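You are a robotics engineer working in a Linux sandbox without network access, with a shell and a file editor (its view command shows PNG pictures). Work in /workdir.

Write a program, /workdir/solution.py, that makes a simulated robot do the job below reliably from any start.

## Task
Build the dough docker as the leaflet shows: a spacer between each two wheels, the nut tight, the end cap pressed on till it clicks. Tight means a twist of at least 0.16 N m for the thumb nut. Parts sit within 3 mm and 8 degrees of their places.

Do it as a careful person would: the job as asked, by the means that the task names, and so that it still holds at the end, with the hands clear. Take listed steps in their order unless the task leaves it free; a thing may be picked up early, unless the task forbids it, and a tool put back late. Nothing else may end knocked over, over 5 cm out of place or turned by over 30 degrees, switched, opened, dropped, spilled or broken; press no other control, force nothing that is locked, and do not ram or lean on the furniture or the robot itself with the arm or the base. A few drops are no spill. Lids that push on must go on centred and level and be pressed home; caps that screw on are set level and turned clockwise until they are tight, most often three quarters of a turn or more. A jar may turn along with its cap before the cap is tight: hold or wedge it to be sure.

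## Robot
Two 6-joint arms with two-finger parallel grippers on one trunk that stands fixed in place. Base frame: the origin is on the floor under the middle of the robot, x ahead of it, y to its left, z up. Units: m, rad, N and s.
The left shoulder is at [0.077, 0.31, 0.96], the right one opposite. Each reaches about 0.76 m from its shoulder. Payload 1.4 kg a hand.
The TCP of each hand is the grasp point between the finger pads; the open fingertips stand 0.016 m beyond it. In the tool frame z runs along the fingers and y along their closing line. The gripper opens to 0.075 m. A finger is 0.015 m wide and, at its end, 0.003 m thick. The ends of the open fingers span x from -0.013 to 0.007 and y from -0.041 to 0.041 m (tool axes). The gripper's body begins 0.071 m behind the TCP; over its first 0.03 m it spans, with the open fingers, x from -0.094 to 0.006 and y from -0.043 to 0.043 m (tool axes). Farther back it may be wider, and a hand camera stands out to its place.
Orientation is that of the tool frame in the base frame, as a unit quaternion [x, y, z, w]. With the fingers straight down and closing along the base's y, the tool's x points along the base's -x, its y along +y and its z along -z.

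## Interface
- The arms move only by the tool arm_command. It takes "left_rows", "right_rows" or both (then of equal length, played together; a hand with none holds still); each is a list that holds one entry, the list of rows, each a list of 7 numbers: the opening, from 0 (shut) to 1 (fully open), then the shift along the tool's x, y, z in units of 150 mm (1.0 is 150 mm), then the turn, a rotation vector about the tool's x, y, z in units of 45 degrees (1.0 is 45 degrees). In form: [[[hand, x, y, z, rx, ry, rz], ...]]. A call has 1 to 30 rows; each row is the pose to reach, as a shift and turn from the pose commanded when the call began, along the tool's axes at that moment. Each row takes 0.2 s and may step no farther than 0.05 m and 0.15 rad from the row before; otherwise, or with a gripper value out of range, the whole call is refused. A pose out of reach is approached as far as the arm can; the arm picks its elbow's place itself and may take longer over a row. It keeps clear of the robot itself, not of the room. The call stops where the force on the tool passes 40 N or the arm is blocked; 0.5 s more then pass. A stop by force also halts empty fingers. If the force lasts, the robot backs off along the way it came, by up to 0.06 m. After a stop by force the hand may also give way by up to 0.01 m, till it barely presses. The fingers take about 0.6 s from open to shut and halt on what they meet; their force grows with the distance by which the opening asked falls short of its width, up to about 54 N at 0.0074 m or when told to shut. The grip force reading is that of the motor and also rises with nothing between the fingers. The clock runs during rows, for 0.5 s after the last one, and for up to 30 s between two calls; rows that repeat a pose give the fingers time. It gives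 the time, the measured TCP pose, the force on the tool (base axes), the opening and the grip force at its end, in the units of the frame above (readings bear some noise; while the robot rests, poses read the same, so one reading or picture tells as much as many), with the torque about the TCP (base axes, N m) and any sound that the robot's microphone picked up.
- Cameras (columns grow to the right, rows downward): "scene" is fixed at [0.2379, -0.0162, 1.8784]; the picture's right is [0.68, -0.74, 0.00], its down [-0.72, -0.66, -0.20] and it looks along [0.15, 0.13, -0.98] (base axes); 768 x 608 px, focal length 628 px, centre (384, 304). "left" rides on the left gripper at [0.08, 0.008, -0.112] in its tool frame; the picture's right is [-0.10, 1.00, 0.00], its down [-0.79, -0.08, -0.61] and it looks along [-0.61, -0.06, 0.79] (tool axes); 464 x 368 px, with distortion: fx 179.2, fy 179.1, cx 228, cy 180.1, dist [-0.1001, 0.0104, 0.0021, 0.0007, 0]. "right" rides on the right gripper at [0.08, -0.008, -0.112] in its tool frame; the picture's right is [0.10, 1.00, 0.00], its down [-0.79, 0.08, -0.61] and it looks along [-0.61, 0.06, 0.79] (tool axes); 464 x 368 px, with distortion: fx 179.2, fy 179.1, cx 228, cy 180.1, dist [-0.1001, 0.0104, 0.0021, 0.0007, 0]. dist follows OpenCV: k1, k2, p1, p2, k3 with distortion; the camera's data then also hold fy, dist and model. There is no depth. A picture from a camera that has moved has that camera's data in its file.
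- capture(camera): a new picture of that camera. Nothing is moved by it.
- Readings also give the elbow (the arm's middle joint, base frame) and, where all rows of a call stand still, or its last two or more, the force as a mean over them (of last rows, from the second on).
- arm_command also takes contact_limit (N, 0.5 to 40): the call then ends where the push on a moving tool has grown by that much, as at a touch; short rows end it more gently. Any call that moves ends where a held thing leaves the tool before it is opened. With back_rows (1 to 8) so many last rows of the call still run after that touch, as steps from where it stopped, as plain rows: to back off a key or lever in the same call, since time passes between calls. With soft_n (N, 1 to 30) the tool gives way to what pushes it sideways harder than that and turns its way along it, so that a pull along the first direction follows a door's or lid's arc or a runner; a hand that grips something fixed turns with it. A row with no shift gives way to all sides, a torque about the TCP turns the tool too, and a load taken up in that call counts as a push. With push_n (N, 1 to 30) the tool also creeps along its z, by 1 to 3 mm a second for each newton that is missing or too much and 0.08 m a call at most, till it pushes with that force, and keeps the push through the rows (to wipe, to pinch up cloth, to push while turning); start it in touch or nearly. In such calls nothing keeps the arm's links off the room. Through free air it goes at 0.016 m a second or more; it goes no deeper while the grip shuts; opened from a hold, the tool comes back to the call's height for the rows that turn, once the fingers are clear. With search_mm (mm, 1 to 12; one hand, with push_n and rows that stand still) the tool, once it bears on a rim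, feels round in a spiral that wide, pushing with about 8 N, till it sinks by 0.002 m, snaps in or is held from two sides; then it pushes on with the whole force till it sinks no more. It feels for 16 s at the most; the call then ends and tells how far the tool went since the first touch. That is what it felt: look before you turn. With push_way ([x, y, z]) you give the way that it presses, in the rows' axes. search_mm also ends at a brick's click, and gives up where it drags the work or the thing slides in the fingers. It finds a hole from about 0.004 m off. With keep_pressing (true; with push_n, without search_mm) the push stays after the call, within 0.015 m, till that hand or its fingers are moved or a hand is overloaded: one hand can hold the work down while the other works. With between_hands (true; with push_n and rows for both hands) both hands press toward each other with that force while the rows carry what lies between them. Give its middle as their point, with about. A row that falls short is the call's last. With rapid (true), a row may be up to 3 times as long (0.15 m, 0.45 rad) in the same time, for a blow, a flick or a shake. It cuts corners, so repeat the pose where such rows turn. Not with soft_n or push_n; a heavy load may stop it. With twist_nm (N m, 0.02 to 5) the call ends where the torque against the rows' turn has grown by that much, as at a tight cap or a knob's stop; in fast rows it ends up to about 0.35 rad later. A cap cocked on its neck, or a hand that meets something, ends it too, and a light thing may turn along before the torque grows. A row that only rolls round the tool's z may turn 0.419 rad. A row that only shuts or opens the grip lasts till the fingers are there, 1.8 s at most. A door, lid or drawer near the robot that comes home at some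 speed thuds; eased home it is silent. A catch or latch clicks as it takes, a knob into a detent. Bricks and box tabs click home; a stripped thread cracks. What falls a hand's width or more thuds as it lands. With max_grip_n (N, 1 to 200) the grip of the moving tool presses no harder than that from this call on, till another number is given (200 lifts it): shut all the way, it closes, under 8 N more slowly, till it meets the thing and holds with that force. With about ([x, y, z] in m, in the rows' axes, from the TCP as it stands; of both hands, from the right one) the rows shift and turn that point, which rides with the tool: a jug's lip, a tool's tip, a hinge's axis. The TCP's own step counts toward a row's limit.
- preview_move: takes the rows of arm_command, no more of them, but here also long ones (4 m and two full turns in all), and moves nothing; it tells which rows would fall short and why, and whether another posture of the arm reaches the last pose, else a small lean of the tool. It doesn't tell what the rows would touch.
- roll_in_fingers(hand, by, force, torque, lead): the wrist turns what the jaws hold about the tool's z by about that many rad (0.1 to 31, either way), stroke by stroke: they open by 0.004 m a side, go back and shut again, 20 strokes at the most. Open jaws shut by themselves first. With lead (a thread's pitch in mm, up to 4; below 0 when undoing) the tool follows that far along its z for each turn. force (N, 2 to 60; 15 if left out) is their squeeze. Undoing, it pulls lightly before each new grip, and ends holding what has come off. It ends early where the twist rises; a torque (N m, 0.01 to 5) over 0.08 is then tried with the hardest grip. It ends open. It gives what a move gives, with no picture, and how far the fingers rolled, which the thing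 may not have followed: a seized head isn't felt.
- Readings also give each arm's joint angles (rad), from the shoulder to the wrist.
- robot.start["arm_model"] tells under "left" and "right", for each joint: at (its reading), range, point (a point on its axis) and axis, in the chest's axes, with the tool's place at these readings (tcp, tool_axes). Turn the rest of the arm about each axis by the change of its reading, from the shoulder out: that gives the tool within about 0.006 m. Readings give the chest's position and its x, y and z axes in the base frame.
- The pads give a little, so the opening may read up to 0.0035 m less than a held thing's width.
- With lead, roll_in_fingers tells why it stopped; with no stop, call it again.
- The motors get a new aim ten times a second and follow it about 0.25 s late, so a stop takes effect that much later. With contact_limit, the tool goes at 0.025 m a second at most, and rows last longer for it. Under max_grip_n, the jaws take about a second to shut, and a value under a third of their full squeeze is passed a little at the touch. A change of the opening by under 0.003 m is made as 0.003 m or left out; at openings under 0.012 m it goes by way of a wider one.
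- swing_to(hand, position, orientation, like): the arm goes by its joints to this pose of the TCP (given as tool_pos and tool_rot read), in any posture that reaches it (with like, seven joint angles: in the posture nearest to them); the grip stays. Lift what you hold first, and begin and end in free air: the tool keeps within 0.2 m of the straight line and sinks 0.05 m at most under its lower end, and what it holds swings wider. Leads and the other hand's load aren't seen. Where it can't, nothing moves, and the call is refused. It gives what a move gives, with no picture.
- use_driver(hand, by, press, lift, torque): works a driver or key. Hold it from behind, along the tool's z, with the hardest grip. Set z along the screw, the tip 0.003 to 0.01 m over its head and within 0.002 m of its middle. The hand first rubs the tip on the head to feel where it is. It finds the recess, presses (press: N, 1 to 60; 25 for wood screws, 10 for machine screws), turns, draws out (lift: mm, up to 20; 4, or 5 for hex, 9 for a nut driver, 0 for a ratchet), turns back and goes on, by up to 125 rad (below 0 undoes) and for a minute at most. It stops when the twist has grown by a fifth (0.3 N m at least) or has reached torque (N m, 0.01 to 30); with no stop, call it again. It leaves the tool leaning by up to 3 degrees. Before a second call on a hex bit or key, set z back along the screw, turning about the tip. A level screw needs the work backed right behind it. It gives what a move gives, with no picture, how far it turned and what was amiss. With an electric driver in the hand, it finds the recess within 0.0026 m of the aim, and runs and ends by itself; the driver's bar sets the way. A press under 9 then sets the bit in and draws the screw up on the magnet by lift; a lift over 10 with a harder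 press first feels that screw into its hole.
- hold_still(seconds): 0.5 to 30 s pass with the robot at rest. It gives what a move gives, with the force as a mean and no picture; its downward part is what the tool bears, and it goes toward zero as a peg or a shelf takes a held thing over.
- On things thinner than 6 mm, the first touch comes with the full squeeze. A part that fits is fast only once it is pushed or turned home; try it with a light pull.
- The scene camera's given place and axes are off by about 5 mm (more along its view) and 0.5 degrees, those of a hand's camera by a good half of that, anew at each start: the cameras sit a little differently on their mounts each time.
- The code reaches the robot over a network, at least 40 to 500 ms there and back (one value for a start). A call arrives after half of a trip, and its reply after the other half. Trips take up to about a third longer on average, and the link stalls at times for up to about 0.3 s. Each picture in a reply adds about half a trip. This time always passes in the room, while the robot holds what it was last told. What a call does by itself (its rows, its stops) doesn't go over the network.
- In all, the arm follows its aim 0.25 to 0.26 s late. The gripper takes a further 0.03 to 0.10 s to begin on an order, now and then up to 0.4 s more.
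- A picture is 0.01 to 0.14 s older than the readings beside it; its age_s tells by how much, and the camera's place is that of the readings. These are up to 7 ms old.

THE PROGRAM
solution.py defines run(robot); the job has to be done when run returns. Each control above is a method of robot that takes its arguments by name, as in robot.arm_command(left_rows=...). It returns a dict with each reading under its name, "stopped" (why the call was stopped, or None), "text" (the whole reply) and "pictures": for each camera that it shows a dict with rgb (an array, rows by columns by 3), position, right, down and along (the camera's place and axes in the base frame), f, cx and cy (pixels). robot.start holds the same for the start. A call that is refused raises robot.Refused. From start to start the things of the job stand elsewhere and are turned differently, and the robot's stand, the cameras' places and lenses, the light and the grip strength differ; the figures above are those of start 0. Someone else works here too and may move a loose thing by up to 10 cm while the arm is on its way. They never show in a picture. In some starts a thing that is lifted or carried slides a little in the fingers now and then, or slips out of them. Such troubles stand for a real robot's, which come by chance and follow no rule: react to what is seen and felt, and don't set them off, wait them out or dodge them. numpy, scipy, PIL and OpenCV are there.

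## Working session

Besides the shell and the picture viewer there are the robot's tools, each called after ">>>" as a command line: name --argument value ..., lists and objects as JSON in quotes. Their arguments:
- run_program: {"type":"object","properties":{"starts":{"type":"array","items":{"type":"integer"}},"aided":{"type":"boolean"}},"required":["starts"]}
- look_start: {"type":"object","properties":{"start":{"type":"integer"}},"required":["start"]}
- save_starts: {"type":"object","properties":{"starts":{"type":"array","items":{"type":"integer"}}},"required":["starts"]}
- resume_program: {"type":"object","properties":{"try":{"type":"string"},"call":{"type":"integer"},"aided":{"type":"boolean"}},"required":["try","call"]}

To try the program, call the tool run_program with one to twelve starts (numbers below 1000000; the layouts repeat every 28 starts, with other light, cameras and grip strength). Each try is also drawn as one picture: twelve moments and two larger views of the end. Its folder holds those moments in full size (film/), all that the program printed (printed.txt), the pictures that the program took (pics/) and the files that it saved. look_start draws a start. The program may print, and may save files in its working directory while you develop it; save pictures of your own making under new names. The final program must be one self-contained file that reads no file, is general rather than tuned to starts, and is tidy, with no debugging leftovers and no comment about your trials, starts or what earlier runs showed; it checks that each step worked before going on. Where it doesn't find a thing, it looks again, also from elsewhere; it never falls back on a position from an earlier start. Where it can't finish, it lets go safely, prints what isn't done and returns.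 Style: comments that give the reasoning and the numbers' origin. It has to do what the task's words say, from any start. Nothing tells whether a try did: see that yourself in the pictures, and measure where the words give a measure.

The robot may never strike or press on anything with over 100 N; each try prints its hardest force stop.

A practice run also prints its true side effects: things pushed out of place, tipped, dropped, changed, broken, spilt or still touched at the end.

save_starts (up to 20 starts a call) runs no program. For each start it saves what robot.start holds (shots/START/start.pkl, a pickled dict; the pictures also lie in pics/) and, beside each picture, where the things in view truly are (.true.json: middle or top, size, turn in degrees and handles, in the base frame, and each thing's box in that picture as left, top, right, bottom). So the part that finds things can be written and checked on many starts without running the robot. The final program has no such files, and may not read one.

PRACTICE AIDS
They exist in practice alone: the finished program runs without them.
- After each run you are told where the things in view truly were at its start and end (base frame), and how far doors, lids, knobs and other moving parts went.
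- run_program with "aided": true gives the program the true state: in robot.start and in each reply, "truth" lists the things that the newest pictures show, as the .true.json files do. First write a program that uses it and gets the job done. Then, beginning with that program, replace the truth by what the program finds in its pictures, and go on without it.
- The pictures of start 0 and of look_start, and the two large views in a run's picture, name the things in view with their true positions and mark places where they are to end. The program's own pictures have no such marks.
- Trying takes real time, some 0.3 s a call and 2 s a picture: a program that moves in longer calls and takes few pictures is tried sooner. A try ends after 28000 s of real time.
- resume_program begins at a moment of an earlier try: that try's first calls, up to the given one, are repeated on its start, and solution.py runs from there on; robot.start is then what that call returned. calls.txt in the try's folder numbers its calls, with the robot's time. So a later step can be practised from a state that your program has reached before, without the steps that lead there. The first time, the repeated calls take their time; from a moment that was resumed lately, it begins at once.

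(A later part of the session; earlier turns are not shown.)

```bash
cd /workdir/w; cat src/e_bench.py src/f_plan.py
```

```text
# --------------------------------------------------------------------------------------------- the work bench

def box(x0, x1, y0, y1, z0, z1):
    return np.array([(x, y, z) for x in (x0, x1) for y in (y0, y1) for z in (z0, z1)])


class Part:
    def __init__(self, fit, kind, place, yaw):
        self.fit, self.kind, self.yaw, self.sightings = fit, kind, yaw, 0
        self.mark = fit.unknowns([*place[:2], TABLE + SIZE[kind][1] / 2], [0.05, 0.05, 0.0001])

    @property
    def place(self):
        return self.fit.x[self.mark]


class Bench:
    """What is known of the table, the jig and the arms, and the looking that keeps it up to date."""

    def __init__(self, robot):
        self.robot, self.fit = robot, Fit()
        self.arms = {side: Arm(robot, side, self.fit) for side in ('left', 'right')}
        self.overhead = Mount(self.fit, 0.006, 0.01)
        self.parts, self.screws, self.jig = [], [], None
        self.foot, self.foot_cov = None, np.eye(2) * 0.003 ** 2  # where the axle stands
        self.stacked = []
        self.fingertips = {}

    def axle(self, z):
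        """The point of the axle's middle line at a height."""
        return np.r_[self.jig[:2, 3] if self.foot is None else self.foot, z]

    def stack_top(self):
        return FOOT + sum(SIZE[kind][1] for kind in self.stacked)

    def jig_solids(self):
        solids = [box(0.035, 0.058, -0.008, 0.008, TABLE, 0.834), box(0.055, 0.17, -0.014, 0.014, 0.81, 0.84),
                  box(0.105, 0.162, -0.022, 0.022, TABLE, 0.825),
                  np.r_[ring(0.004) + UP * FOOT, ring(0.004) + UP * TIP]]
        if self.stacked:
            radius = max(map(outer_radius, self.stacked))
            solids.append(np.r_[ring(radius) + UP * FOOT, ring(radius) + UP * self.stack_top()])
        return [apply(self.jig, s) for s in solids]

    def weight(self, view, place, pixels=0.2):
        """A pixel's weight: the matching's own scatter, and 0.15 mm for what the models leave out."""
        scale = view.lens.K[0, 0] / np.linalg.norm(place - view.T[:3, 3])
        return np.eye(2) / np.hypot(pixels, 0.00015 * scale)

    def look(self, arm=None, picture=None):
        """Take a picture with a hand's camera or the overhead one, and fit it in."""
        name = arm.side if arm else 'scene'
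        picture = picture or self.robot.capture(camera=name)['pictures'][name]
        if arm:
            shot = arm.shot = Shot(arm.errors, Lens(picture), camera_pose(picture), arm.posture())
        else:
            shot = Shot(self.overhead, Lens(picture), camera_pose(picture))
        self.fit.shots.append(shot)
        view = View(picture, shot.place(self.fit.x))
        for again in range(3):
            self.mask(view, arm)
            found = view.loose_parts()
            shot.seen, shot.settled = [], False
            self.fit.solve(1 if again else 0)
            pairs = self.fit.pair(shot, [p.mark for p in self.parts], [p.kind for p in self.parts], found)
            for i, k in pairs.items():
                part = self.parts[k]
                shot.seen.append((part.mark, found[i]['uv'],
                                  self.weight(view, part.place, 0.2 if found[i]['clean'] else 0.8)))
            self.fit.solve(2 if len(self.fit.shots) < 30 else 1)
            before, view.T = view.T, shot.place(self.fit.x)
            if np.linalg.norm(rotvec(before[:3, :3].T @ view.T[:3, :3])) < 0.01:
                break
        self.mask(view, arm)
        self.update_parts(view, shot, found, pairs)
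        self.update_jig(view, shot)
        if arm:
            self.fit_mount(view, arm)
        self.fit.solve(1)
        view.T = shot.place(self.fit.x)
        if arm:
            self.update_axle(view, arm)
        return view

    def mask(self, view, arm, jig=True, held=True):
        """Mark what the hands, the parts in them and the jig hide."""
        view.hidden[:] = 0
        for other in self.arms.values():
            tool = view.T @ inv(arm.mounted()) if other is arm else other.tool()
            solids = other.solids(tool)
            if other.held and (held or other is not arm):
                solids += [apply(tool @ other.held.pose, s) for s in part_solids(other.held.kind)]
            view.hide([s for s in solids if other is arm or view.shows(s, -60).all()])
        if jig and self.jig is not None:
            view.hide(self.jig_solids())

    def update_parts(self, view, shot, found, pairs):
        """Parts that are gone from their places are struck off, and those in new places are added."""
        kept = set()
        for i, k in list(pairs.items()):
            part = self.parts[k]
            off = np.linalg.norm(view.px(part.place) - found[i]['uv'])
            if found[i]['clean'] and off * self.weight(view, part.place)[0, 0] > 5:
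                shot.seen = [s for s in shot.seen if s[0] is not part.mark]
                del pairs[i]
                continue
            kept.add(k)
            if found[i]['clean']:
                part.yaw, part.sightings = found[i]['yaw'], part.sightings + 1
        fresh = [(f, view.hit(f['uv'], TABLE + SIZE[f['kind']][1] / 2)) for i, f in enumerate(found) if i not in pairs]
        parts = []
        for k, part in enumerate(self.parts):
            spots = part.place + ring(SIZE[part.kind][0] * 0.7, 8)
            bare = view.shows(spots).all() and sample(view.wood, view.px(spots)).mean() > 0.8
            taken = any(f['clean'] and np.linalg.norm(place - part.place) < 0.012 for f, place in fresh)
            if k in kept or not (bare or taken):
                parts.append(part)
        for f, place in fresh:
            if all(np.linalg.norm(place - part.place) > 0.012 for part in parts):
                part = Part(self.fit, f['kind'], place, f['yaw'])
                part.sightings = int(f['clean'])
                shot.seen.append((part.mark, f['uv'], self.weight(view, place, 0.2 if f['clean'] else 0.8)))
                parts.append(part)
        self.parts = parts

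    def update_jig(self, view, shot):
        """The four screws of the jig's plate stay in sight when the loose parts are gone."""
        if self.jig is None:
            self.jig = view.jig()
            if self.jig is None:
                return
            self.screws = [None] * len(SCREWS)
        for i, place in enumerate(apply(self.jig, SCREWS)):
            mark = self.screws[i]
            uv = view.screw(place, 0.01) if mark is None else view.screw(self.fit.x[mark], 0.003)
            if uv is not None:
                if mark is None:
                    mark = self.screws[i] = self.fit.unknowns(view.hit(uv, place[2]), [0.02, 0.02, 0.001])
                shot.seen.append((mark, uv, self.weight(view, place, 0.25)))
        known = [i for i, mark in enumerate(self.screws) if mark is not None]
        if len(known) >= 3:
            given, seen = np.array(SCREWS)[known] @ [1, 1j, 0], self.fit.x[[self.screws[i] for i in known]] @ [1, 1j, 0]
            yaw = np.angle(np.vdot(given - given.mean(), seen - seen.mean()))
            origin = seen.mean() - given.mean() * np.exp(1j * yaw)
            self.jig = pose([origin.real, origin.imag, 0], rot(UP * yaw))

    def update_axle(self, view, arm):
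        """The frame lies loose in its jig and creeps when it is touched, so the axle is followed from close by."""
        if self.jig is None or arm.on_axle or np.linalg.norm(self.axle(TIP) - view.T[:3, 3]) > 0.21:
            return
        self.mask(view, arm, jig=False)
        self.unsettle(0.0002)
        if self.stacked and self.stacked[-1] != 'wheel':
            # The top part has 0.7 mm of play, but it keeps a short bare end from being mistaken for something behind.
            top = self.top_part(view)
            if top is not None:
                ahead = np.r_[(top - view.T[:3, 3])[:2], 0] / np.linalg.norm((top - view.T[:3, 3])[:2])
                self.axle_seen(self.axle(0), [(way, way @ (top - self.axle(0)), spread) for way, spread in
                                              ((np.cross(ahead, UP), 0.0007), (ahead, 0.0015))])
        reach = np.clip(3.5 * np.sqrt(self.foot_cov.trace()), 0.002, 0.005)
        self.axle_seen(self.axle(0), view.rod(self.axle(0), self.stack_top() + 0.006, reach))

    def axle_seen(self, start, offsets):
        """A Kalman step for each (direction, offset from the start, spread)."""
        for way, offset, spread in offsets:
            way, surprise = way[:2], offset - way @ (self.axle(0) - start)
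            variance = way @ self.foot_cov @ way + spread ** 2
            log('   rod', '%.2f of %.2f' % (surprise * 1000, variance ** 0.5 * 1000))
            if surprise ** 2 > 16 * variance:
                self.unsettle(0.001)
                continue
            gain = self.foot_cov @ way / variance
            self.foot = self.axle(0)[:2] + gain * surprise
            self.foot_cov = self.foot_cov - np.outer(gain, gain) * variance

    def top_part(self, view):
        """The middle of the stack's top part as a picture shows it, or None."""
        kind = self.stacked[-1]
        z = self.stack_top() - SIZE[kind][1] / 2
        uv, score = view.match(kind, pose(self.axle(z)), rod=self.axle(TIP))
        return view.hit(uv, z) if score > 0.8 else None

    def unsettle(self, by=0.001):
        """Allow for the frame having shifted since it was last seen."""
        self.foot_cov = self.foot_cov + np.eye(2) * by ** 2

    def fit_mount(self, view, arm):
        """The fingertips show how the camera sits on its hand."""
        done = [s for s in self.fit.shots if s.camera is arm.errors.mount]
        if len(done) >= 6 or arm.opening < OPEN or arm.width < OPEN - 0.001:
            return
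        shot = Shot(arm.errors.mount, view.lens, arm.camera)
        for sign in (-1, 1):
            found = view.fingertip(view.T @ inv(arm.mounted()), sign, OPEN)
            if found:
                if (arm.side, sign) not in self.fingertips:
                    self.fingertips[arm.side, sign] = self.fit.unknowns(found[0], [0.0002] * 3)
                shot.seen.append((self.fingertips[arm.side, sign], found[1], np.eye(2) / 0.3))
        if shot.seen:
            self.fit.shots.append(shot)


# ---------------------------------------------------------------------------------------------------- planning

# What stands round the work, in the jig's frame: x from, x to, y from, y to, top.
FIXTURES = np.array([
    (-0.031, 0.164, -0.036, 0.036, 0.751), (-0.024, 0.06, -0.022, 0.022, 0.762),  # the plate and its blocks
    (0.036, 0.17, -0.014, 0.014, 0.84), (0.105, 0.162, -0.024, 0.024, 0.835),  # the handle and its rest
    *[(0.185 + 0.02 * i, 0.6, -0.05, 0.8, TABLE + 0.05 * (i + 1)) for i in range(7)],  # the leaning leaflets
    (0.28, 0.5, -0.28, -0.09, 0.775), (0.1, 0.5, 0.43, 0.8, 0.785),  # the tins, the cakes
    (-0.3, 0.6, -1.0, -0.29, 0.875)])  # the counter
BEAM = (0.15, 0.92)  # the front and the top of the beam that bears the arms, in the base frame
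CARRY = 0.955  # the TCP's height on the way: a held part then passes the axle's tip by 0.02 m


def hand_spheres(width):
    """The hand with its camera as spheres in the tool frame: x, y, z, radius."""
    finger = [(0.003, 0.015, 0.003), (-0.005, 0.015, 0.003), (0.003, 0.007, 0.004), (-0.013, 0.007, 0.003),
              (0.003, -0.003, 0.006), (-0.024, -0.003, 0.004), (0, -0.017, 0.009), (-0.02, -0.017, 0.007),
              (-0.04, -0.017, 0.005), *[(x, z, t) for x in (-0.005, -0.025, -0.045, -0.065) for z, t in
                                        ((-0.036, 0.017), (-0.052, 0.026))], (-0.085, -0.052, 0.02)]
    spheres = [(x, sign * (width + t) / 2, z, t / 2) for x, z, t in finger for sign in (-1, 1)]
    spheres += [(x, y, -0.08, 0.02) for x in (-0.078, -0.055, -0.033, -0.01) for y in (-0.036, -0.012, 0.012, 0.036)]
    spheres += [(-0.044, 0, z, 0.035) for z in (-0.11, -0.135, -0.16)]
    return np.array(spheres + [(x, 0, -0.122, 0.012) for x in (0, 0.02, 0.04, 0.06)] + [(0.085, 0, -0.12, 0.019)])


def grasp_pose(kind, place, yaw, pitch):
    """The hand round a part that lies on the table at a place. Pitched fingers meet it with a corner of their ends."""
    R, corner = aim(yaw, pitch), np.array([0.007, 0, 0.014])
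    if kind == 'wheel':
        # The corner rests in the notch between two pins, 3.3 mm in radius and 5.3 mm either side of the middle.
        end, back = np.array([np.sin(pitch), -np.cos(pitch)]), np.array([-np.cos(pitch), -np.sin(pitch)])
        ahead, up = (end @ [0.0053, 0.0045] - 0.0033) * end + (back @ [-0.0053, 0.0045] - 0.0033) * back
    else:
        # The part's axis crosses the pads just above the corner, which is rounded and barely clears the table.
        ahead, up = 0.007 * pitch - 0.008, 0.0003 + max(0, 0.002 * np.cos(pitch) - 0.003 * np.sin(pitch))
    return pose(np.r_[place[:2], TABLE] + rot(UP * yaw) @ [ahead, 0, up] - R @ corner, R)


def ready_width(kind):
    return 2 * outer_radius(kind) + (0.008 if kind == 'wheel' else 0.011)


class Planner:
    """Chooses poses and ways that the arms can reach and that keep them clear of everything else."""

    def __init__(self, bench):
        self.bench = bench

    def room(self, spheres, skip=None, axle=True):
        """The least distance of some spheres from the fixtures, the parts, the axle and the robot's beam."""
        bench, (points, radii) = self.bench, (spheres[:, :3], spheres[:, 3])
        x, y, z = apply(inv(bench.jig), points).T[..., None]
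        x0, x1, y0, y1, top = FIXTURES.T
        outside = [np.stack([np.maximum(x0 - x, x - x1), np.maximum(y0 - y, y - y1), z - top], -1)]
        posts = [(*p.place[:2], outer_radius(p.kind), TABLE + SIZE[p.kind][1]) for p in bench.parts if p is not skip]
        posts += [(*arm.base, 0.06, 0.98) for arm in bench.arms.values()]
        if axle:
            posts += [(*bench.axle(0)[:2], AXLE_RADIUS + 0.004, TIP),
                      (*bench.axle(0)[:2], PIN_REACH, bench.stack_top())]
        posts = np.array(posts)
        sideways = np.linalg.norm(points[:, None, :2] - posts[:, :2], axis=-1) - posts[:, 2]
        outside.append(np.stack([sideways, np.minimum(sideways, 0), z - posts[:, 3]], -1))
        outside.append((points - [BEAM[0], 0, BEAM[1]])[:, None] - [0, 10, 0])
        outside = np.concatenate(outside, 1)
        distance = np.linalg.norm(np.maximum(outside, 0), axis=-1) + np.minimum(outside.max(-1), 0)
        return (distance.min(1) - radii).min()

    def hand_room(self, T, width, **options):
        spheres = hand_spheres(width)
        return self.room(np.c_[apply(T, spheres[:, :3]), spheres[:, 3]], **options)

    def slack(self, arm, T):
        """How far the joints are from their limits at a pose; below 0 if the forearm would meet something."""
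        _, q, slack = arm.solve(T)
        if slack > 0:
            p = arm.chain.forward(q)[2]
            links = np.vstack([np.linspace(p[i], p[i + 1], 4) for i in (2, 3, 4)])
            if self.room(np.c_[links, np.full(len(links), 0.04)]) < 0.005:
                return -1.0
        return slack

    def at_axle(self, arm, pitch, lowest):
        """The heading in which a hand of this pitch best works at the axle, down to a height; or None."""
        for swing in np.radians([0, -15, 15, -30, 30]):
            yaw = arm.heading(self.bench.axle(0)) + swing
            poses = [shifted(grasp_pose('spacer', self.bench.axle(0), yaw, pitch), UP * (z - TABLE))
                     for z in (TIP + 0.03, lowest)]
            if self.hand_room(poses[1], 0.05, axle=False) > 0.004 and all(self.slack(arm, T) > 0.08 for T in poses):
                return yaw
        return None

    def snap(self, part, yaw):
        """For a wheel, the nearest heading that puts each finger between two pins."""
        if part.kind != 'wheel':
            return yaw
        step = 2 * np.pi / PINS
        return yaw + (part.yaw + step / 2 - np.pi / 2 - yaw + step / 2) % step - step / 2

    def grasp(self, parts, arms, avoid=()):
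        """The best (part, arm, yaw, pitch, yaw at the axle) to take one of some parts with, or None.

        Fingers that point straight down reach only 0.45 m; 30 degrees of pitch reach 0.62 m, and at 50 degrees, with
        0.70 m, the camera is down at the table. A part stays level only if the pitch stays, so it must suit the axle
        too. The cost grows with odd postures, nearness to other things and nearness to the joints' limits.
        """
        options, works = [], {}
        for part in parts:
            for arm in arms:
                far = np.linalg.norm(part.place[:2] - arm.base)
                swings = range(-108, 109, 36) if part.kind == 'wheel' else range(-108, 109, 12)
                for pitch in (10, 20, 25, 30, 35, 40, 44, 47, 50):
                    if far > 0.51 + 0.004 * pitch or (part.kind == 'wheel' and pitch < 20):
                        continue
                    for swing in swings:
                        yaw = self.snap(part, arm.heading(part.place) + np.radians(swing))
                        cost = ((pitch - 34) / 15) ** 2 + ((yaw - arm.heading(part.place)) / 0.8) ** 2 + far
                        cost += sum(a is arm and np.linalg.norm(p - part.place) < 0.02 and abs(y - yaw) < 0.3
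                                    for a, p, y in avoid) * 2
                        options.append((cost, part, arm, yaw, np.radians(pitch)))
        best, plan = np.inf, None
        for cost, part, arm, yaw, pitch in sorted(options, key=lambda option: option[0]):
            if cost > best:
                break
            T = grasp_pose(part.kind, part.place, yaw, pitch)
            room = self.hand_room(T, ready_width(part.kind), skip=part)
            cost += 6 * max(0, 1 - room / 0.007) ** 2
            if room < -0.001 or cost > best:
                continue
            if (arm, pitch) not in works:
                works[arm, pitch] = self.at_axle(arm, pitch, max(self.bench.stack_top(), 0.835))
            if works[arm, pitch] is None:
                continue
            slack = min(self.slack(arm, T), self.slack(arm, shifted(T, UP * 0.03)))
            cost += 3 * max(0, 1 - slack / 0.35) ** 2
            if slack > 0.04 and cost < best:
                best, plan = cost, (part, arm, yaw, pitch, works[arm, pitch])
        return plan

    def above(self, arm, T):
        """A pose at carrying height from which the hand can come down to T in a straight line."""
        if T[2, 3] > CARRY - 0.025:
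            return shifted(T, UP * max(0, CARRY - T[2, 3]))
        out = rot(UP * arm.heading(T[:3, 3]))[:, 0]
        best = None
        for shift in (0, -0.03, 0.04, -0.06, 0.08, 0.12):
            top = shifted(T, UP * (CARRY - T[2, 3]) + shift * out)
            way = [between(T, top, share) for share in (0.25, 0.5, 0.75, 1)]
            merit = min(min(self.slack(arm, P) / 0.1, self.hand_room(P, OPEN, axle=not arm.on_axle) / 0.008)
                        for P in way)
            if best is None or merit > best[0]:
                best = merit, top
            if merit > 1:
                break
        return best[1]

    def route(self, arm, goal):
        """Up, across and down. The way across bends round the arm's base, as the joints like it."""
        first, last = self.above(arm, arm.tool()), self.above(arm, goal)
        swing = arm.heading(last[:3, 3]) - arm.heading(first[:3, 3])
        base = np.r_[arm.base, 0]
        straight = turn(-UP * swing, base) @ last
        n = 1 + int(abs(swing) / 0.2)
        return [turn(UP * swing * i / n, base) @ between(first, straight, i / n) for i in range(n + 1)] + [goal]
```

```bash
cd /workdir/w; cat src/g_job.py; cat dev.py; cat cond.py
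```

```text
# ----------------------------------------------------------------------------------------------------- the job

GRIP = 30  # N
HOVER = 0.006  # a held part waits this far over the tip


class Held:
    """A part in a hand: its pose in the tool frame, the grasp that took it and the opening that it keeps."""

    def __init__(self, kind, pose_in_tool, taken_at, width):
        self.kind, self.pose, self.taken_at, self.width = kind, pose_in_tool, taken_at, width


class Search:
    """The odds of where the axle's tip really is, from where the pictures put it: ahead and sideways.

    The pictures tell least well how far ahead it is. A bore finds the rounded tip from about 1.2 mm off.
    """
    GRID = np.mgrid[-35:36, -20:21].transpose(1, 2, 0) * 0.0002

    def __init__(self, ahead):
        self.odds = (1 + (((self.GRID - [ahead, 0]) / [0.0011, 0.0005]) ** 2).sum(-1) / 6) ** -4

    def finds(self, offset):
        return 1 / (1 + np.exp((np.linalg.norm(self.GRID - offset, axis=-1) - 0.0012) / 0.0003))

    def best(self):
        chances = cv2.filter2D(self.odds, -1, self.finds((0, 0)), borderType=cv2.BORDER_CONSTANT)
        return self.GRID.reshape(-1, 2)[chances.argmax()]

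    def tried(self, offset, found):
        self.odds = self.odds * (self.finds(offset) if found else 1 - 0.9 * self.finds(offset))

    def mean(self):
        return np.tensordot(self.odds, self.GRID, 2) / self.odds.sum()


class Job:
    def __init__(self, robot):
        self.bench = Bench(robot)
        self.planner = Planner(self.bench)
        self.arms, self.busy = list(self.bench.arms.values()), None
        self.failed_grasps = []
        self.ahead = {'left': 0.0, 'right': 0.0}  # how much farther ahead each hand has found the tip than seen it

    # Getting about, and looking

    def travel(self, arm, *goals):
        """Take a hand to a pose and on through some more, after the other one has made room. Tells if it got there."""
        if self.busy not in (None, arm):
            self.park(self.busy)
        self.busy = arm
        if not arm.in_step and not arm.held:
            arm.move(self.planner.above(arm, arm.tool()))
            arm.resync()
        stopped = arm.move(*self.planner.route(arm, goals[0]), *goals[1:], stride=0.03 if arm.held else 0.04)
        if stopped:
            log('travel stopped', stopped, arm.reply['text'])
        return not stopped

    def park(self, arm):
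        side = np.sign(arm.base[1])
        rest = pose([*(arm.base + [0.25, side * 0.17]), 1.0], aim(side * 0.6, 0.25))
        arm.move(*self.planner.route(arm, rest), stride=0.04)
        self.busy = None

    def survey(self):
        """Find the jig, then look at the table and the axle with each hand from the postures it will work in."""
        bench = self.bench
        bench.look(picture=bench.robot.start['pictures']['scene'])
        if bench.jig is None:
            raise Unfinished('the jig was not found')
        for arm in self.arms:
            self.park(arm)
            arm.resync()
        bench.look()
        self.arms = [arm for arm in self.arms if np.linalg.norm(bench.axle(0)[:2] - arm.base) < 0.64]
        for arm in self.arms:
            side = np.sign(arm.base[1])
            # Short of the axle (m), over its tip (m), pitch, the hand's swing and the arm's swing outwards (degrees).
            for back, over, pitch, swing, out in ((0.2, 0.09, 15, 0, 0), (0.12, 0.06, 15, 30, 22),
                                                  (0.1, 0.05, 25, -30, 22), (0.02, 0.05, 35, -30, 0),
                                                  (0.02, 0.045, 35, 30, 0), (0.03, 0.045, 25, 0, 0)):
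                ahead = rot(UP * (arm.heading(bench.axle(0)) + side * np.radians(out)))[:, 0]
                far = max(np.linalg.norm(bench.axle(0)[:2] - arm.base) - back, 0.3)
                place = np.r_[arm.base, TIP + over] + far * ahead
                for more in (0, 10, 20):
                    T = pose(place, aim(arm.heading(place) + np.radians(swing), np.radians(pitch + more)))
                    if self.planner.slack(arm, T) > 0.1 and self.planner.hand_room(T, OPEN) > 0.015:
                        self.travel(arm, T)
                        bench.look(arm)
                        break

    # Taking a part

    def follow(self, part):
        """The part as it is known now: itself, or the like one that has newly been seen close to its place."""
        near = [p for p in self.bench.parts if p.kind == part.kind and np.linalg.norm(p.place - part.place) < 0.006]
        return near[0] if near else None

    def see_held(self, arm, view, spread, least=0.0):
        """Correct the held part's place by its picture, if it is off by some pixels at least; tells if it is seen.

        spread is how unsure the place is ahead, sideways and in height.
        """
        held, tool = arm.held, arm.tool()
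        self.bench.mask(view, arm, jig=False, held=False)
        T = tool @ held.pose
        uv, score = view.match(held.kind, T)
        if score < 0.55:
            log('held unseen', score)
            return False
        expected, slope = view.lens.slopes(view.T, T[None, :3, 3])
        log('held px', uv - expected[0], 'score %.2f' % score)
        if np.linalg.norm(uv - expected[0]) >= least:
            level = rot(UP * np.arctan2(-tool[0, 1], tool[1, 1])) * spread
            A = slope[0] @ level
            shift = level @ A.T @ np.linalg.solve(A @ A.T + 0.3 ** 2 * np.eye(2), uv - expected[0])
            held.pose = inv(tool) @ shifted(T, shift)
        return True

    def pick(self, part, arm, yaw, pitch):
        """Take a part from the table; tells whether it is in the hand."""
        bench, kind, over = self.bench, part.kind, UP * 0.017
        arm.opening = ready_width(kind)
        arm.lags[0, 1] = 0
        goal = grasp_pose(kind, part.place, yaw, pitch)
        if not self.travel(arm, shifted(goal, 2 * over), shifted(goal, 1.4 * over), shifted(goal, over)):
            return False
        for _ in range(3):
            bench.look(arm)
            part = self.follow(part)
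            if part is None:
                return False
            log('over', arm.miss() * 1000)
            arm.learn()
            yaw = self.planner.snap(part, yaw)
            goal = grasp_pose(kind, part.place, yaw, pitch)
            if np.linalg.norm(arm.miss(goal)[:2]) < 0.003:
                break
            arm.move(shifted(goal, 1.6 * over), shifted(goal, over), stride=0.006)
        if arm.move(goal, stride=0.004):
            return False
        log('down', arm.miss() * 1000)
        arm.grip(0, max_grip_n=GRIP)
        bench.parts.remove(part)
        if abs(arm.width + 0.0015 - 2 * SIZE[kind][0]) > 0.0025:
            log('bad width', arm.width)
            arm.grip(ready_width(kind))
            return False
        arm.held = Held(kind, inv(arm.tool()) @ pose(part.place), goal, arm.width)
        view = bench.look(arm)
        log('grasp off', arm.miss() * 1000, 'width %.1f' % (arm.width * 1000))
        # Flat pads only push a part sideways, but a wheel's pins also draw it towards its seat on the fingers.
        tool, place = arm.tool(), part.place.copy()
        if kind == 'wheel':
            place[:2] += 0.5 * (tool - goal)[:2, 3]
        arm.held.pose = inv(tool) @ pose(place, rot(UP * part.yaw))
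        arm.held.pose[1, 3] = 0
        self.see_held(arm, view, [0.001 if kind == 'wheel' else 0.0004, 0.001, 0.0003])
        log('held', arm.held.pose[:3, 3] * 1000)
        arm.move(shifted(goal, UP * 0.025), stride=0.008)
        return True

    def holds(self, arm):
        """Whether the part is still between the fingers."""
        if arm.held and arm.width < arm.held.width - 0.003:
            log('lost', arm.width, arm.reply['text'])
            arm.held = None
        return arm.held is not None

    def put_back(self, arm):
        """Set the held part down where it was taken from."""
        goal = arm.held.taken_at
        self.travel(arm, shifted(goal, UP * 0.025))
        arm.move(goal, stride=0.004)
        arm.grip(ready_width(arm.held.kind))
        arm.held = None
        arm.move(shifted(goal, UP * 0.03), stride=0.01)
        self.bench.look(arm)

    def take(self, kind):
        """Get a part of some kind into a hand. Gives the arm and its heading at the axle."""
        for _ in range(6):
            plan = self.planner.grasp([p for p in self.bench.parts if p.kind == kind], self.arms, self.failed_grasps)
            if plan is None:
                for arm in self.arms:
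                    self.park(arm)
                self.bench.look()
                continue
            part, arm, yaw, pitch, yaw_at_axle = plan
            log('---', kind, arm.side, part.place, np.degrees([yaw, pitch, yaw_at_axle]), 't', arm.reply['t'])
            if self.pick(part, arm, yaw, pitch):
                return arm, yaw_at_axle
            self.failed_grasps.append((arm, part.place, yaw))
        raise Unfinished(f'no {kind} could be picked up')

    # Threading it on

    def over_axle(self, arm, yaw, z, offset=(0, 0)):
        """The hand's pose that has the held part level and centred on the axle, with its underside at a height."""
        held = arm.held.pose
        R = held[:3, :3].T
        R = rot(UP * (yaw - np.arctan2(-R[0, 1], R[1, 1]))) @ R
        middle = self.bench.axle(z + SIZE[arm.held.kind][1] / 2) + rot(UP * yaw) @ [*offset, 0]
        return pose(middle - R @ held[:3, 3], R)

    def hover(self, arm, yaw, offset, arrived):
        """Bring the held part to rest just over the tip; tells whether it is still in the hand."""
        for _ in range(3):
            if not arrived:
                arm.move(*arm.run_in(self.over_axle(arm, yaw, TIP + HOVER, offset)), stride=0.01)
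            if not self.holds(arm):
                return False
            view = self.bench.look(arm)
            self.see_held(arm, view, [0.0005, 0.001, 0.003], least=2.0)
            arm.learn(sideways=0.7)
            miss = arm.miss(self.over_axle(arm, yaw, TIP + HOVER, offset))
            log('hover', arm.miss() * 1000, 'off', miss * 1000, 'axle', self.bench.axle(0)[:2] * 1000)
            if abs(miss[0]) < 0.0018 and abs(miss[1]) < 0.0008 and miss[2] > 0.002 - HOVER:
                break
            arrived = False
        return True

    def thread_on(self, arm, yaw, depth):
        """Set the held part down on the tip until it sinks on by about a depth. Gives the offset where it did, or None.

        The arm is so soft that a part which misses presses with under 5 N and shows as a hand that stays high.
        """
        search = Search(self.ahead[arm.side])
        arrived = self.travel(arm, *arm.run_in(self.over_axle(arm, yaw, TIP + HOVER, search.best())))
        for _ in range(8):
            offset = search.best()
            if not self.hover(arm, yaw, offset, arrived):
                return None
            arm.move(self.over_axle(arm, yaw, TIP - depth, offset), stride=0.003)
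            log('peck', offset * 1000, arm.miss() * 1000)
            self.bench.unsettle()
            arm.on_axle, arrived = arm.miss()[2] < depth - 0.004 and self.holds(arm), False
            search.tried(offset, arm.on_axle)
            if arm.on_axle:
                self.ahead[arm.side] += 0.6 * (search.mean()[0] - self.ahead[arm.side])
                return search.mean()
            arm.move(shifted(arm.goal, UP * (depth + HOVER + 0.004)), stride=0.01)
        return None

    def slide_down(self, arm, yaw, offset):
        """Lower a part that is on the axle as far as the hand can, let it go and come up again."""
        bench, height = self.bench, SIZE[arm.held.kind][1]
        # The tip may come up between the fingers as far as their roots; the part slides down the rest by itself.
        low = max(bench.stack_top() + 0.003, TIP - 0.054 / -arm.goal[2, 2] - height / 2)
        # The shaft is a little thicker than the thread. A part that is held off centre catches on that step, though
        # it slips over it once it is free. Where it would then slide a long way, it is first tried a little aside.
        step = max(low, THREAD - 0.007)
        asides = [(0, 0), (-0.001, 0), (0.001, 0), (0, 0.001), (0, -0.001)]
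        for i, aside in enumerate(asides if THREAD - bench.stack_top() > 0.11 else asides[:1]):
            lift = [self.over_axle(arm, yaw, THREAD + 0.007, offset + aside)] if i else []
            arm.move(*lift, self.over_axle(arm, yaw, step, offset + aside), stride=0.005)
            log('step', arm.miss() * 1000)
            if arm.miss()[2] < 0.0045:
                if low < step:
                    arm.move(self.over_axle(arm, yaw, low, offset + aside), stride=0.008)
                    log('low', arm.miss() * 1000)
                break
        self.let_go(arm)

    def let_go(self, arm):
        arm.grip(arm.width + 0.012)
        log([l for l in arm.reply['text'].split('\n') if not l.startswith(('left', 'right', 'chest', 't:'))])
        arm.held = None
        arm.move(shifted(arm.goal, UP * (TIP + 0.035 - arm.goal[2, 3])), stride=0.02)
        arm.on_axle = False

    def add(self, kind):
        """Put the next part on the stack."""
        for _ in range(4):
            arm, yaw = self.take(kind)
            offset = self.thread_on(arm, yaw, 0.009)
            if offset is not None:
                self.slide_down(arm, yaw, offset)
                self.bench.stacked.append(kind)
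                self.bench.look(arm)
                return
            if arm.held:
                self.put_back(arm)
        raise Unfinished(f'a {kind} would not go on the axle')


def log(*a):
    print(*a)
import sys; sys.path.insert(0,'/workdir/w')
import pickle, time, json
import sol
from sol import *
from lib import Log, load
from vis import sheet, truth
np.set_printoptions(precision=2,suppress=True,linewidth=200)
def report(b,start=None):
    x=b.fit.x; sd=np.sqrt(np.diag(b.fit.cov))
    for a in b.arms.values():
        e=x[a.errors.index]
        print(a.side,'off',np.degrees(e[:6]),'sag',np.degrees(e[6:12]),'dir',np.degrees(e[12:18]),'bt',e[18:21]*1000,'br',np.degrees(e[21:24]),'mt',e[24:27]*1000,'mr',np.degrees(e[27:30]))
    print('parts',{k:sum(p.kind==k for p in b.parts) for k in SIZE},'unknowns',len(x))
    if b.jig is not None: print('jig',b.jig[:2,3]*1000,np.degrees(rotvec(b.jig[:3,:3])[2]),[None if m is None else apply(inv(b.jig),x[m])*1000 for m in b.screws])
    if start is not None:
        T=truth(start); d=[min((t[1]-p.place for t in T if t[0]==p.kind),key=np.linalg.norm) for p in b.parts if p.kind!='cap']
        d=np.array(d)*1000; print('truth-est mean',d.mean(0),'sd',d.std(0))
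def resid(b,shot):
    if not shot.seen: return '-'
    m,px,W=zip(*shot.seen); uv,_,_=b.fit.predict(shot,m); r=np.linalg.norm(px-uv,axis=1)
    return 'n %d med %.2f max %.2f shake %.1f'%(len(r),np.median(r),r.max(),np.linalg.norm(shot.shake))
class Fake:
    def __init__(s,start): s.start=start
import os
class Rob(Log):
    def __init__(s,robot,n=0): Log.__init__(s,robot); s.n=n
    def __getattr__(s,n):
        g=Log.__getattr__(s,n)
        def f(**kw):
            s.n+=1; r=g(**kw)
            return r
        return f
def startno(): return int(os.getcwd().split('start')[-1].split('_')[0])
def attach(j,r):
    j.bench.robot=r
    for a in j.bench.arms.values(): a.robot=r
def save(j,tag,extra=None):
    r=j.bench.robot; attach(j,None)
    pickle.dump((j,r.n,extra),open('/workdir/w/ck/%s_%s.pkl'%(os.path.basename(os.getcwd()),tag),'wb'))
    attach(j,r); print('CK',tag,'call',r.n)
def restore(robot,name):
    j,n,extra=pickle.load(open('/workdir/w/ck/%s.pkl'%name,'rb')); attach(j,Rob(robot,n))
    return j,extra
def heading(a,p): d=p[:2]-a.base; return np.arctan2(d[1],d[0])
rad=np.radians
def st(a,lab,T=None):
    print(lab,'w %.1f'%(a.width*1000),'F',a.force,'M',a.torque,'g',a.reply[a.side+'_finger_force'],'' if T is None else (a.tool()-T)[:3,3]*1000,a.reply['stopped'] or '',[l for l in a.reply['text'].split('\n') if not l.startswith(('left','right','chest','t:'))])
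def crops(run,idx,box=(150,90,310,220),S=3,n=4):
    L=load('/workdir/runs/'+run); pics=[p for n_,kw,r in L[1:] for p in r['pictures'].values()]
    sheet([cv2.resize(pics[i]['rgb'][box[1]:box[3],box[0]:box[2],::-1],None,fx=S,fy=S,interpolation=cv2.INTER_CUBIC) for i in (idx if idx else range(len(pics)))],n)
def replay(run,ck):
    """views of a run with their fitted poses: list of (call, View, shot)"""
    j,n,_=pickle.load(open('/workdir/w/ck/%s.pkl'%ck,'rb')); b=j.bench
    out=[]
    for i,(nm,kw,r) in enumerate(load('/workdir/runs/'+run)):
        for c,p in r['pictures'].items():
            if nm=='start' or c=='scene': continue
            T=camera_pose(p); s=[s for s in b.fit.shots if s.posture is not None and np.allclose(s.read,T,atol=1e-7)]
            if s: out.append((i,c,p,s[0]))
    return j,out
class Replay:
    """feeds a run's logged replies back, whatever is asked"""
    def __init__(s,run,after=0):
        s.L=load('/workdir/runs/'+run); s.start=s.L[0][2]; s.i=after; s.n=after; s.Refused=ZeroDivisionError
    def __getattr__(s,name):
        def f(**kw):
            s.i+=1; s.n+=1
            if s.i>=len(s.L): raise EOFError
            n,k,r=s.L[s.i]
            assert n==name,(s.i,n,name)
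            return r
        return f
def draw(v,solids,box=(170,110,300,200),S=6,lines=(),label=''):
    im=cv2.resize(v.rgb[box[1]:box[3],box[0]:box[2],::-1],None,fx=S,fy=S,interpolation=cv2.INTER_CUBIC)
    f=lambda P:np.round(((v.px(P)-box[:2]+0.5)*S-0.5)*16).astype('i4')
    for s in solids: cv2.polylines(im,[cv2.convexHull(f(s))],True,(0,255,0),1,cv2.LINE_AA,4)
    for s in lines: cv2.polylines(im,[f(s)],False,(0,0,255),1,cv2.LINE_AA,4)
    cv2.putText(im,label,(3,14),0,0.5,(0,0,255),1)
    return im
def plot(x,ys,label='',W=300,H=130,ylim=None,grid=()):
    im=np.full((H,W,3),255,'u1'); lo,hi=ylim or (min(map(np.min,ys)),max(map(np.max,ys)))
    fx=lambda v:(np.asarray(v)-x[0])/(x[-1]-x[0])*(W-1)
    for g in grid: cv2.line(im,(int(fx(g)),0),(int(fx(g)),H),(210,210,210))
    for y,c in zip(ys,[(255,0,0),(0,0,255),(0,150,0),(0,0,0)]):
        cv2.polylines(im,[np.c_[fx(x),(H-3)*(hi-y)/(hi-lo+1e-9)].astype('i4')],False,c,1,cv2.LINE_AA)
    cv2.putText(im,label,(3,12),0,0.4,(0,0,0),1); cv2.rectangle(im,(0,0),(W-1,H-1),0); return im
def upgrade(j):
    if not hasattr(j,'ahead'): j.ahead={'left':0.0,'right':0.0}
    return j
def snap(j,a,name):
    p=j.bench.robot.capture(camera=a.side)['pictures'][a.side]; return p
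import sys,re
for run in sys.argv[1:]:
    out=''
    for l in open(f'/workdir/runs/{run}/printed.txt'):
        n=re.findall(r'-?\d+\.?\d*(?:e-?\d+)?',l)
        if l.startswith('---'): w=l.split(); out+='\n%s %s p%.0f'%(w[1],w[2][0],float(n[4]))
        elif l.startswith('grasp off'): out+=' g(%.1f %.1f %.1f)'%tuple(map(float,n[:3]))
        elif l.startswith('held ['): out+=' h(%.1f %.1f %.1f)'%tuple(map(float,n[:3]))
        elif l.startswith('hover'): out+=' .'; off=n[3:5]
        elif l.startswith('peck'): out+='[%g,%g|%.1f]'%(float(n[0]),float(n[1]),float(n[4]))
        elif l.startswith(('step','eased','low')): out+=' %s%.0f'%(l[0],float(n[2]))
        elif l.startswith(('lost','bad','travel','held unseen','!')) or (l.startswith('[') and len(l)>3): out+=' <'+l.strip()[:90]+'>'
        elif l.startswith('CK'): out+=' #'+l.split()[-1]
    print(run,out)
```

```bash
cd /workdir; ls runs | tail -5; cat runs/014_start0/printed.txt | cut -c1-220; ls w/ck | tail -12; cat w/lib.py
```

```text
011_start0
012_start0
013_start0
013_start1
014_start0
--- nut right [ 0.7  -0.09  0.75] [18.11 47.   32.9 ] t 712.6
over [-1.55 -0.32 -1.55]
down [-0.01  0.37 -0.55]
grasp off [ 1.37 -0.46 -0.4 ] width 28.1
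held px [1.9  0.54] score 0.91
held [ 1.91  1.45 10.3 ]
   rod 0.13 of 1.27
   rod -0.99 of 1.84
   rod -0.63 of 0.71
held px [-2.13 -3.88] score 0.90
hover [-0.02  0.07 -2.18] off [ 0.35 -2.03 -5.13] axle [530.14   4.58]
   rod 0.45 of 0.80
   rod -0.20 of 1.74
   rod 2.51 of 0.52
held px [-0.17  0.28] score 0.93
hover [-0.3   0.16  1.64] off [-0.25  0.27  1.64] axle [530.15   4.46]
PECK [0. 0.] [4.18 0.97 8.89] w 28.1 F [5.8 4.  3.6] M [-0.05  0.14 -0.09] g 26.7   []
   up [-1.83  0.26 -9.1 ] w 28.1 F [-0.9  0.  -2.9] M [ 0.07 -0.07  0.01] g 26.1   []
   rod 0.57 of 1.63
   rod -0.56 of 2.21
   rod 2.18 of 0.75
held px [-0.23  0.38] score 0.93
hover [ 0.3  -0.12  0.24] off [0.53 1.91 0.24] axle [531.06   2.63]
   rod -1.46 of 0.80
   rod 0.42 of 1.87
   rod 2.66 of 0.53
held px [-0.01  0.28] score 0.93
hover [ 0.47 -0.15  0.95] off [ 0.38 -0.51  0.95] axle [530.94   2.98]
PECK [-1.3  0. ] [3.59 0.25 8.37] w 28.1 F [-0.6  0.5  1.9] M [ 0.02 -0.03 -0.04] g 26.8   []
   up [-3.02  0.62 -9.65] w 28.1 F [-2.8 -0.8 -2.4] M [ 0.04 -0.07  0.04] g 26.0   []
   rod -1.31 of 1.63
   rod 0.06 of 2.26
   rod 3.43 of 0.75
held px [-0.12  0.26] score 0.93
hover [-0.33  0.33  0.15] off [-0.31 -0.74  0.15] axle [530.34   3.87]
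PECK [1.3 0. ] [ 3.96 -0.09  8.82] w 28.1 F [1.  1.4 2.5] M [-0.07  0.08 -0.03] g 26.6   []
   up [-2.36 -0.91 -8.78] w 28.1 F [-2.5  0.4 -4.2] M [ 0.05 -0.04 -0.05] g 26.9   []
   rod -0.05 of 1.71
   rod -0.17 of 2.36
   rod -0.82 of 0.75
held px [-0.01  0.05] score 0.88
hover [ 0.08 -0.01 -2.14] off [ 0.21 -0.64 -2.14] axle [529.89   4.33]
PECK [-2.6  0. ] [-0.39  0.17  2.95] w 28.1 F [2.5 1.4 0.6] M [-0.05  0.09  0.01] g 26.5   []
   up [-2.43 -1.14 -8.89] w 28.1 F [ 0.4  0.2 -1.8] M [ 0.   -0.07 -0.04] g 26.4   []
   rod 0.46 of 1.28
   rod -0.29 of 2.15
   rod 2.21 of 0.71
held px [-0.13  0.45] score 0.93
hover [ 0.39 -0.26  2.1 ] off [0.47 1.58 2.1 ] axle [530.82   2.75]
   rod -1.13 of 0.80
   rod 0.10 of 1.86
   rod 2.46 of 0.52
held px [-0.05  0.21] score 0.91
hover [-0.67  0.21 -1.33] off [-0.68 -0.05 -1.33] axle [530.68   2.98]
PECK [2.6 0. ] [3.64 0.56 9.3 ] w 28.1 F [5.8 4.2 2.9] M [-0.09  0.14 -0.01] g 26.3   []
   up [-1.51  0.49 -7.77] w 28.1 F [ 1.5  0.4 -1.4] M [ 0.02 -0.07  0.01] g 26.5   []
   rod -0.93 of 1.63
   rod -0.27 of 2.25
   rod 2.35 of 0.75
held px [-0.2  0.4] score 0.93
hover [ 0.84 -0.52  1.2 ] off [0.95 0.41 1.2 ] axle [531.09   2.13]
PECK [0.  1.5] [1.67 3.08 7.96] w 28.1 F [0.5 0.8 3.4] M [-0.06  0.   -0.05] g 26.4   []
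   up [-2.79  1.26 -9.56] w 28.1 F [-1.3 -0.4 -1.8] M [ 0.06 -0.02  0.  ] g 26.5   []
   rod -1.90 of 1.28
   rod -0.20 of 2.13
   rod 3.18 of 0.71
held px [-0.05  0.25] score 0.92
hover [ 0.24  0.9  -0.95] off [ 0.45 -0.42 -0.95] axle [530.2    3.13]
PECK [ 0.  -1.5] [ 1.6  -0.83  8.7 ] w 28.1 F [1.  1.4 1.6] M [ 0.03  0.01 -0.04] g 26.5   []
   up [-2.87 -1.13 -7.14] w 28.1 F [-1.9 -1.1 -2.3] M [ 0.02 -0.02 -0.02] g 26.7   []
   rod -0.40 of 1.70
   rod -0.38 of 2.33
   rod 0.07 of 0.75
held px [-0.25  0.27] score 0.93
hover [-0.34 -0.33  0.53] off [-0.12 -0.61  0.53] axle [529.86   3.25]
PECK [0. 4.] [3.55 0.64 8.87] w 28.1 F [3.1 2.6 4. ] M [-0.07  0.05  0.01] g 26.3   []
   up [-2.89 -0.3  -9.6 ] w 28.1 F [-1.9 -0.5 -1.2] M [ 0.05 -0.02 -0.01] g 26.7   []
CK nutheld call 466
013_start1_s13.pkl
013_start1_s14.pkl
013_start1_s2.pkl
013_start1_s3.pkl
013_start1_s4.pkl
013_start1_s5.pkl
013_start1_s6.pkl
013_start1_s7.pkl
013_start1_s8.pkl
013_start1_s9.pkl
013_start1_survey.pkl
014_start0_nutheld.pkl
import numpy as np, cv2, pickle, os, glob, json
from scipy.spatial.transform import Rotation as Ro
from scipy.optimize import least_squares
np.set_printoptions(precision=4,suppress=True,linewidth=200)
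def rot(v): return cv2.Rodrigues(np.asarray(v,float))[0]
def rvec(R): return Ro.from_matrix(R).as_rotvec()
DOWN=np.diag([-1.,1,-1])
J=[0,1,3,4,5,6]
class Kin:
    def __init__(s,start,side):
        m=start['arm_model'][side]; c=np.array(start['chest position'])
        c=np.array([0,0,0.96])
        s.at=np.array(m['at'])[J]; s.pt=np.array(m['point'])[J]+c
        a=np.array(m['axis'])[J]; s.ax=a/np.linalg.norm(a,axis=1)[:,None]
        s.lim=np.array(m['range'])[J]; s.p0=np.array(m['tcp'])+c
        s.R0=Ro.from_matrix(np.array(m['tool_axes']).T).as_matrix()
    def fk(s,q,full=False):
        R=np.eye(3);t=np.zeros(3);A=[];P=[]
        for a,p,d in zip(s.ax,s.pt,q-s.at):
            A.append(R@a);P.append(R@p+t)
            r=rot(a*d); t=t+R@(p-r@p); R=R@r
        p=R@s.p0+t
        if full: return p,R@s.R0,np.array(A),np.array(P)
        return p,R@s.R0
    def ik(s,p,R,q=None):
        q=np.array(s.at if q is None else q)
        for i in range(60):
            pp,RR,A,P=s.fk(q,True)
            e=np.r_[p-pp,0.3*rvec(R@RR.T)]
            if np.linalg.norm(e)<1e-5: break
            Jm=np.c_[np.cross(A,pp-P),0.3*A].T
            d=np.linalg.solve(Jm.T@Jm+1e-4*np.eye(6),Jm.T@e)
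            q=q+d*min(1,0.4/np.abs(d).max())
        return q,np.linalg.norm(e),np.minimum(q-s.lim[:,0],s.lim[:,1]-q)
def down(yaw=0,pitch=0):
    # pitch>0: fingers point forward
    return rot([0,0,yaw])@rot([0,-pitch,0])@DOWN
class Log:
    def __init__(s,robot): s.r=robot; s.start=robot.start; s.Refused=robot.Refused; s.f=open('log.pkl','wb'); s.put('start',{},robot.start)
    def put(s,n,kw,r):
        r=dict(r); r['pictures']={c:{**p,'rgb':cv2.imencode('.png',p['rgb'])[1]} for c,p in r.get('pictures',{}).items()}
        pickle.dump((n,kw,r),s.f); s.f.flush()
    def __getattr__(s,n):
        def f(**kw):
            r=getattr(s.r,n)(**kw); s.put(n,kw,r); return r
        return f
def load(d):
    out=[]
    with open(d+'/log.pkl','rb') as f:
        while True:
            try: n,kw,r=pickle.load(f)
            except EOFError: break
            for p in r['pictures'].values(): p['rgb']=cv2.imdecode(p['rgb'],1)
            out.append((n,kw,r))
    return out
class Arm:
    def __init__(s,robot,side,start=None):
        s.r=robot;s.side=side;s.k=Kin(start or robot.start,side);s.grip=1.0
        s.upd(robot.start if side+'_tool_pos' in robot.start else robot.hold_still(seconds=0.5))
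    def upd(s,r):
        s.last=r;s.p=np.array(r[s.side+'_tool_pos']);s.R=Ro.from_quat(r[s.side+'_tool_rot']).as_matrix();s.q=np.array(r[s.side+'_joint angles'])[J]
        s.w=r[s.side+'_grip_width'];s.F=np.array(r[s.side+'_force']);return r
    def move(s,p=None,R=None,grip=None,step=0.03,hold=0,**kw):
        if grip is not None: s.grip=grip
        d=np.zeros(3) if p is None else s.R.T@(np.array(p)-s.p); w=np.zeros(3) if R is None else rvec(s.R.T@R)
        n=int(max(1,np.ceil(np.linalg.norm(d)/step),np.ceil(np.linalg.norm(w)/0.13)))
        rows=[[s.grip,*(d*min(i,n)/n/0.15),*(w*min(i,n)/n/(np.pi/4))] for i in range(1,n+1+hold)]
        r=s.upd(s.r.arm_command(**{s.side+'_rows':[np.array(rows).tolist()]},**kw))
        if r['stopped']: print('stopped',r['stopped'])
        return r
    def swing(s,p,R): return s.upd(s.r.swing_to(hand=s.side,position=list(map(float,p)),orientation=Ro.from_matrix(R).as_quat().tolist()))
    def pic(s): return s.r.capture(camera=s.side)['pictures'][s.side]
```

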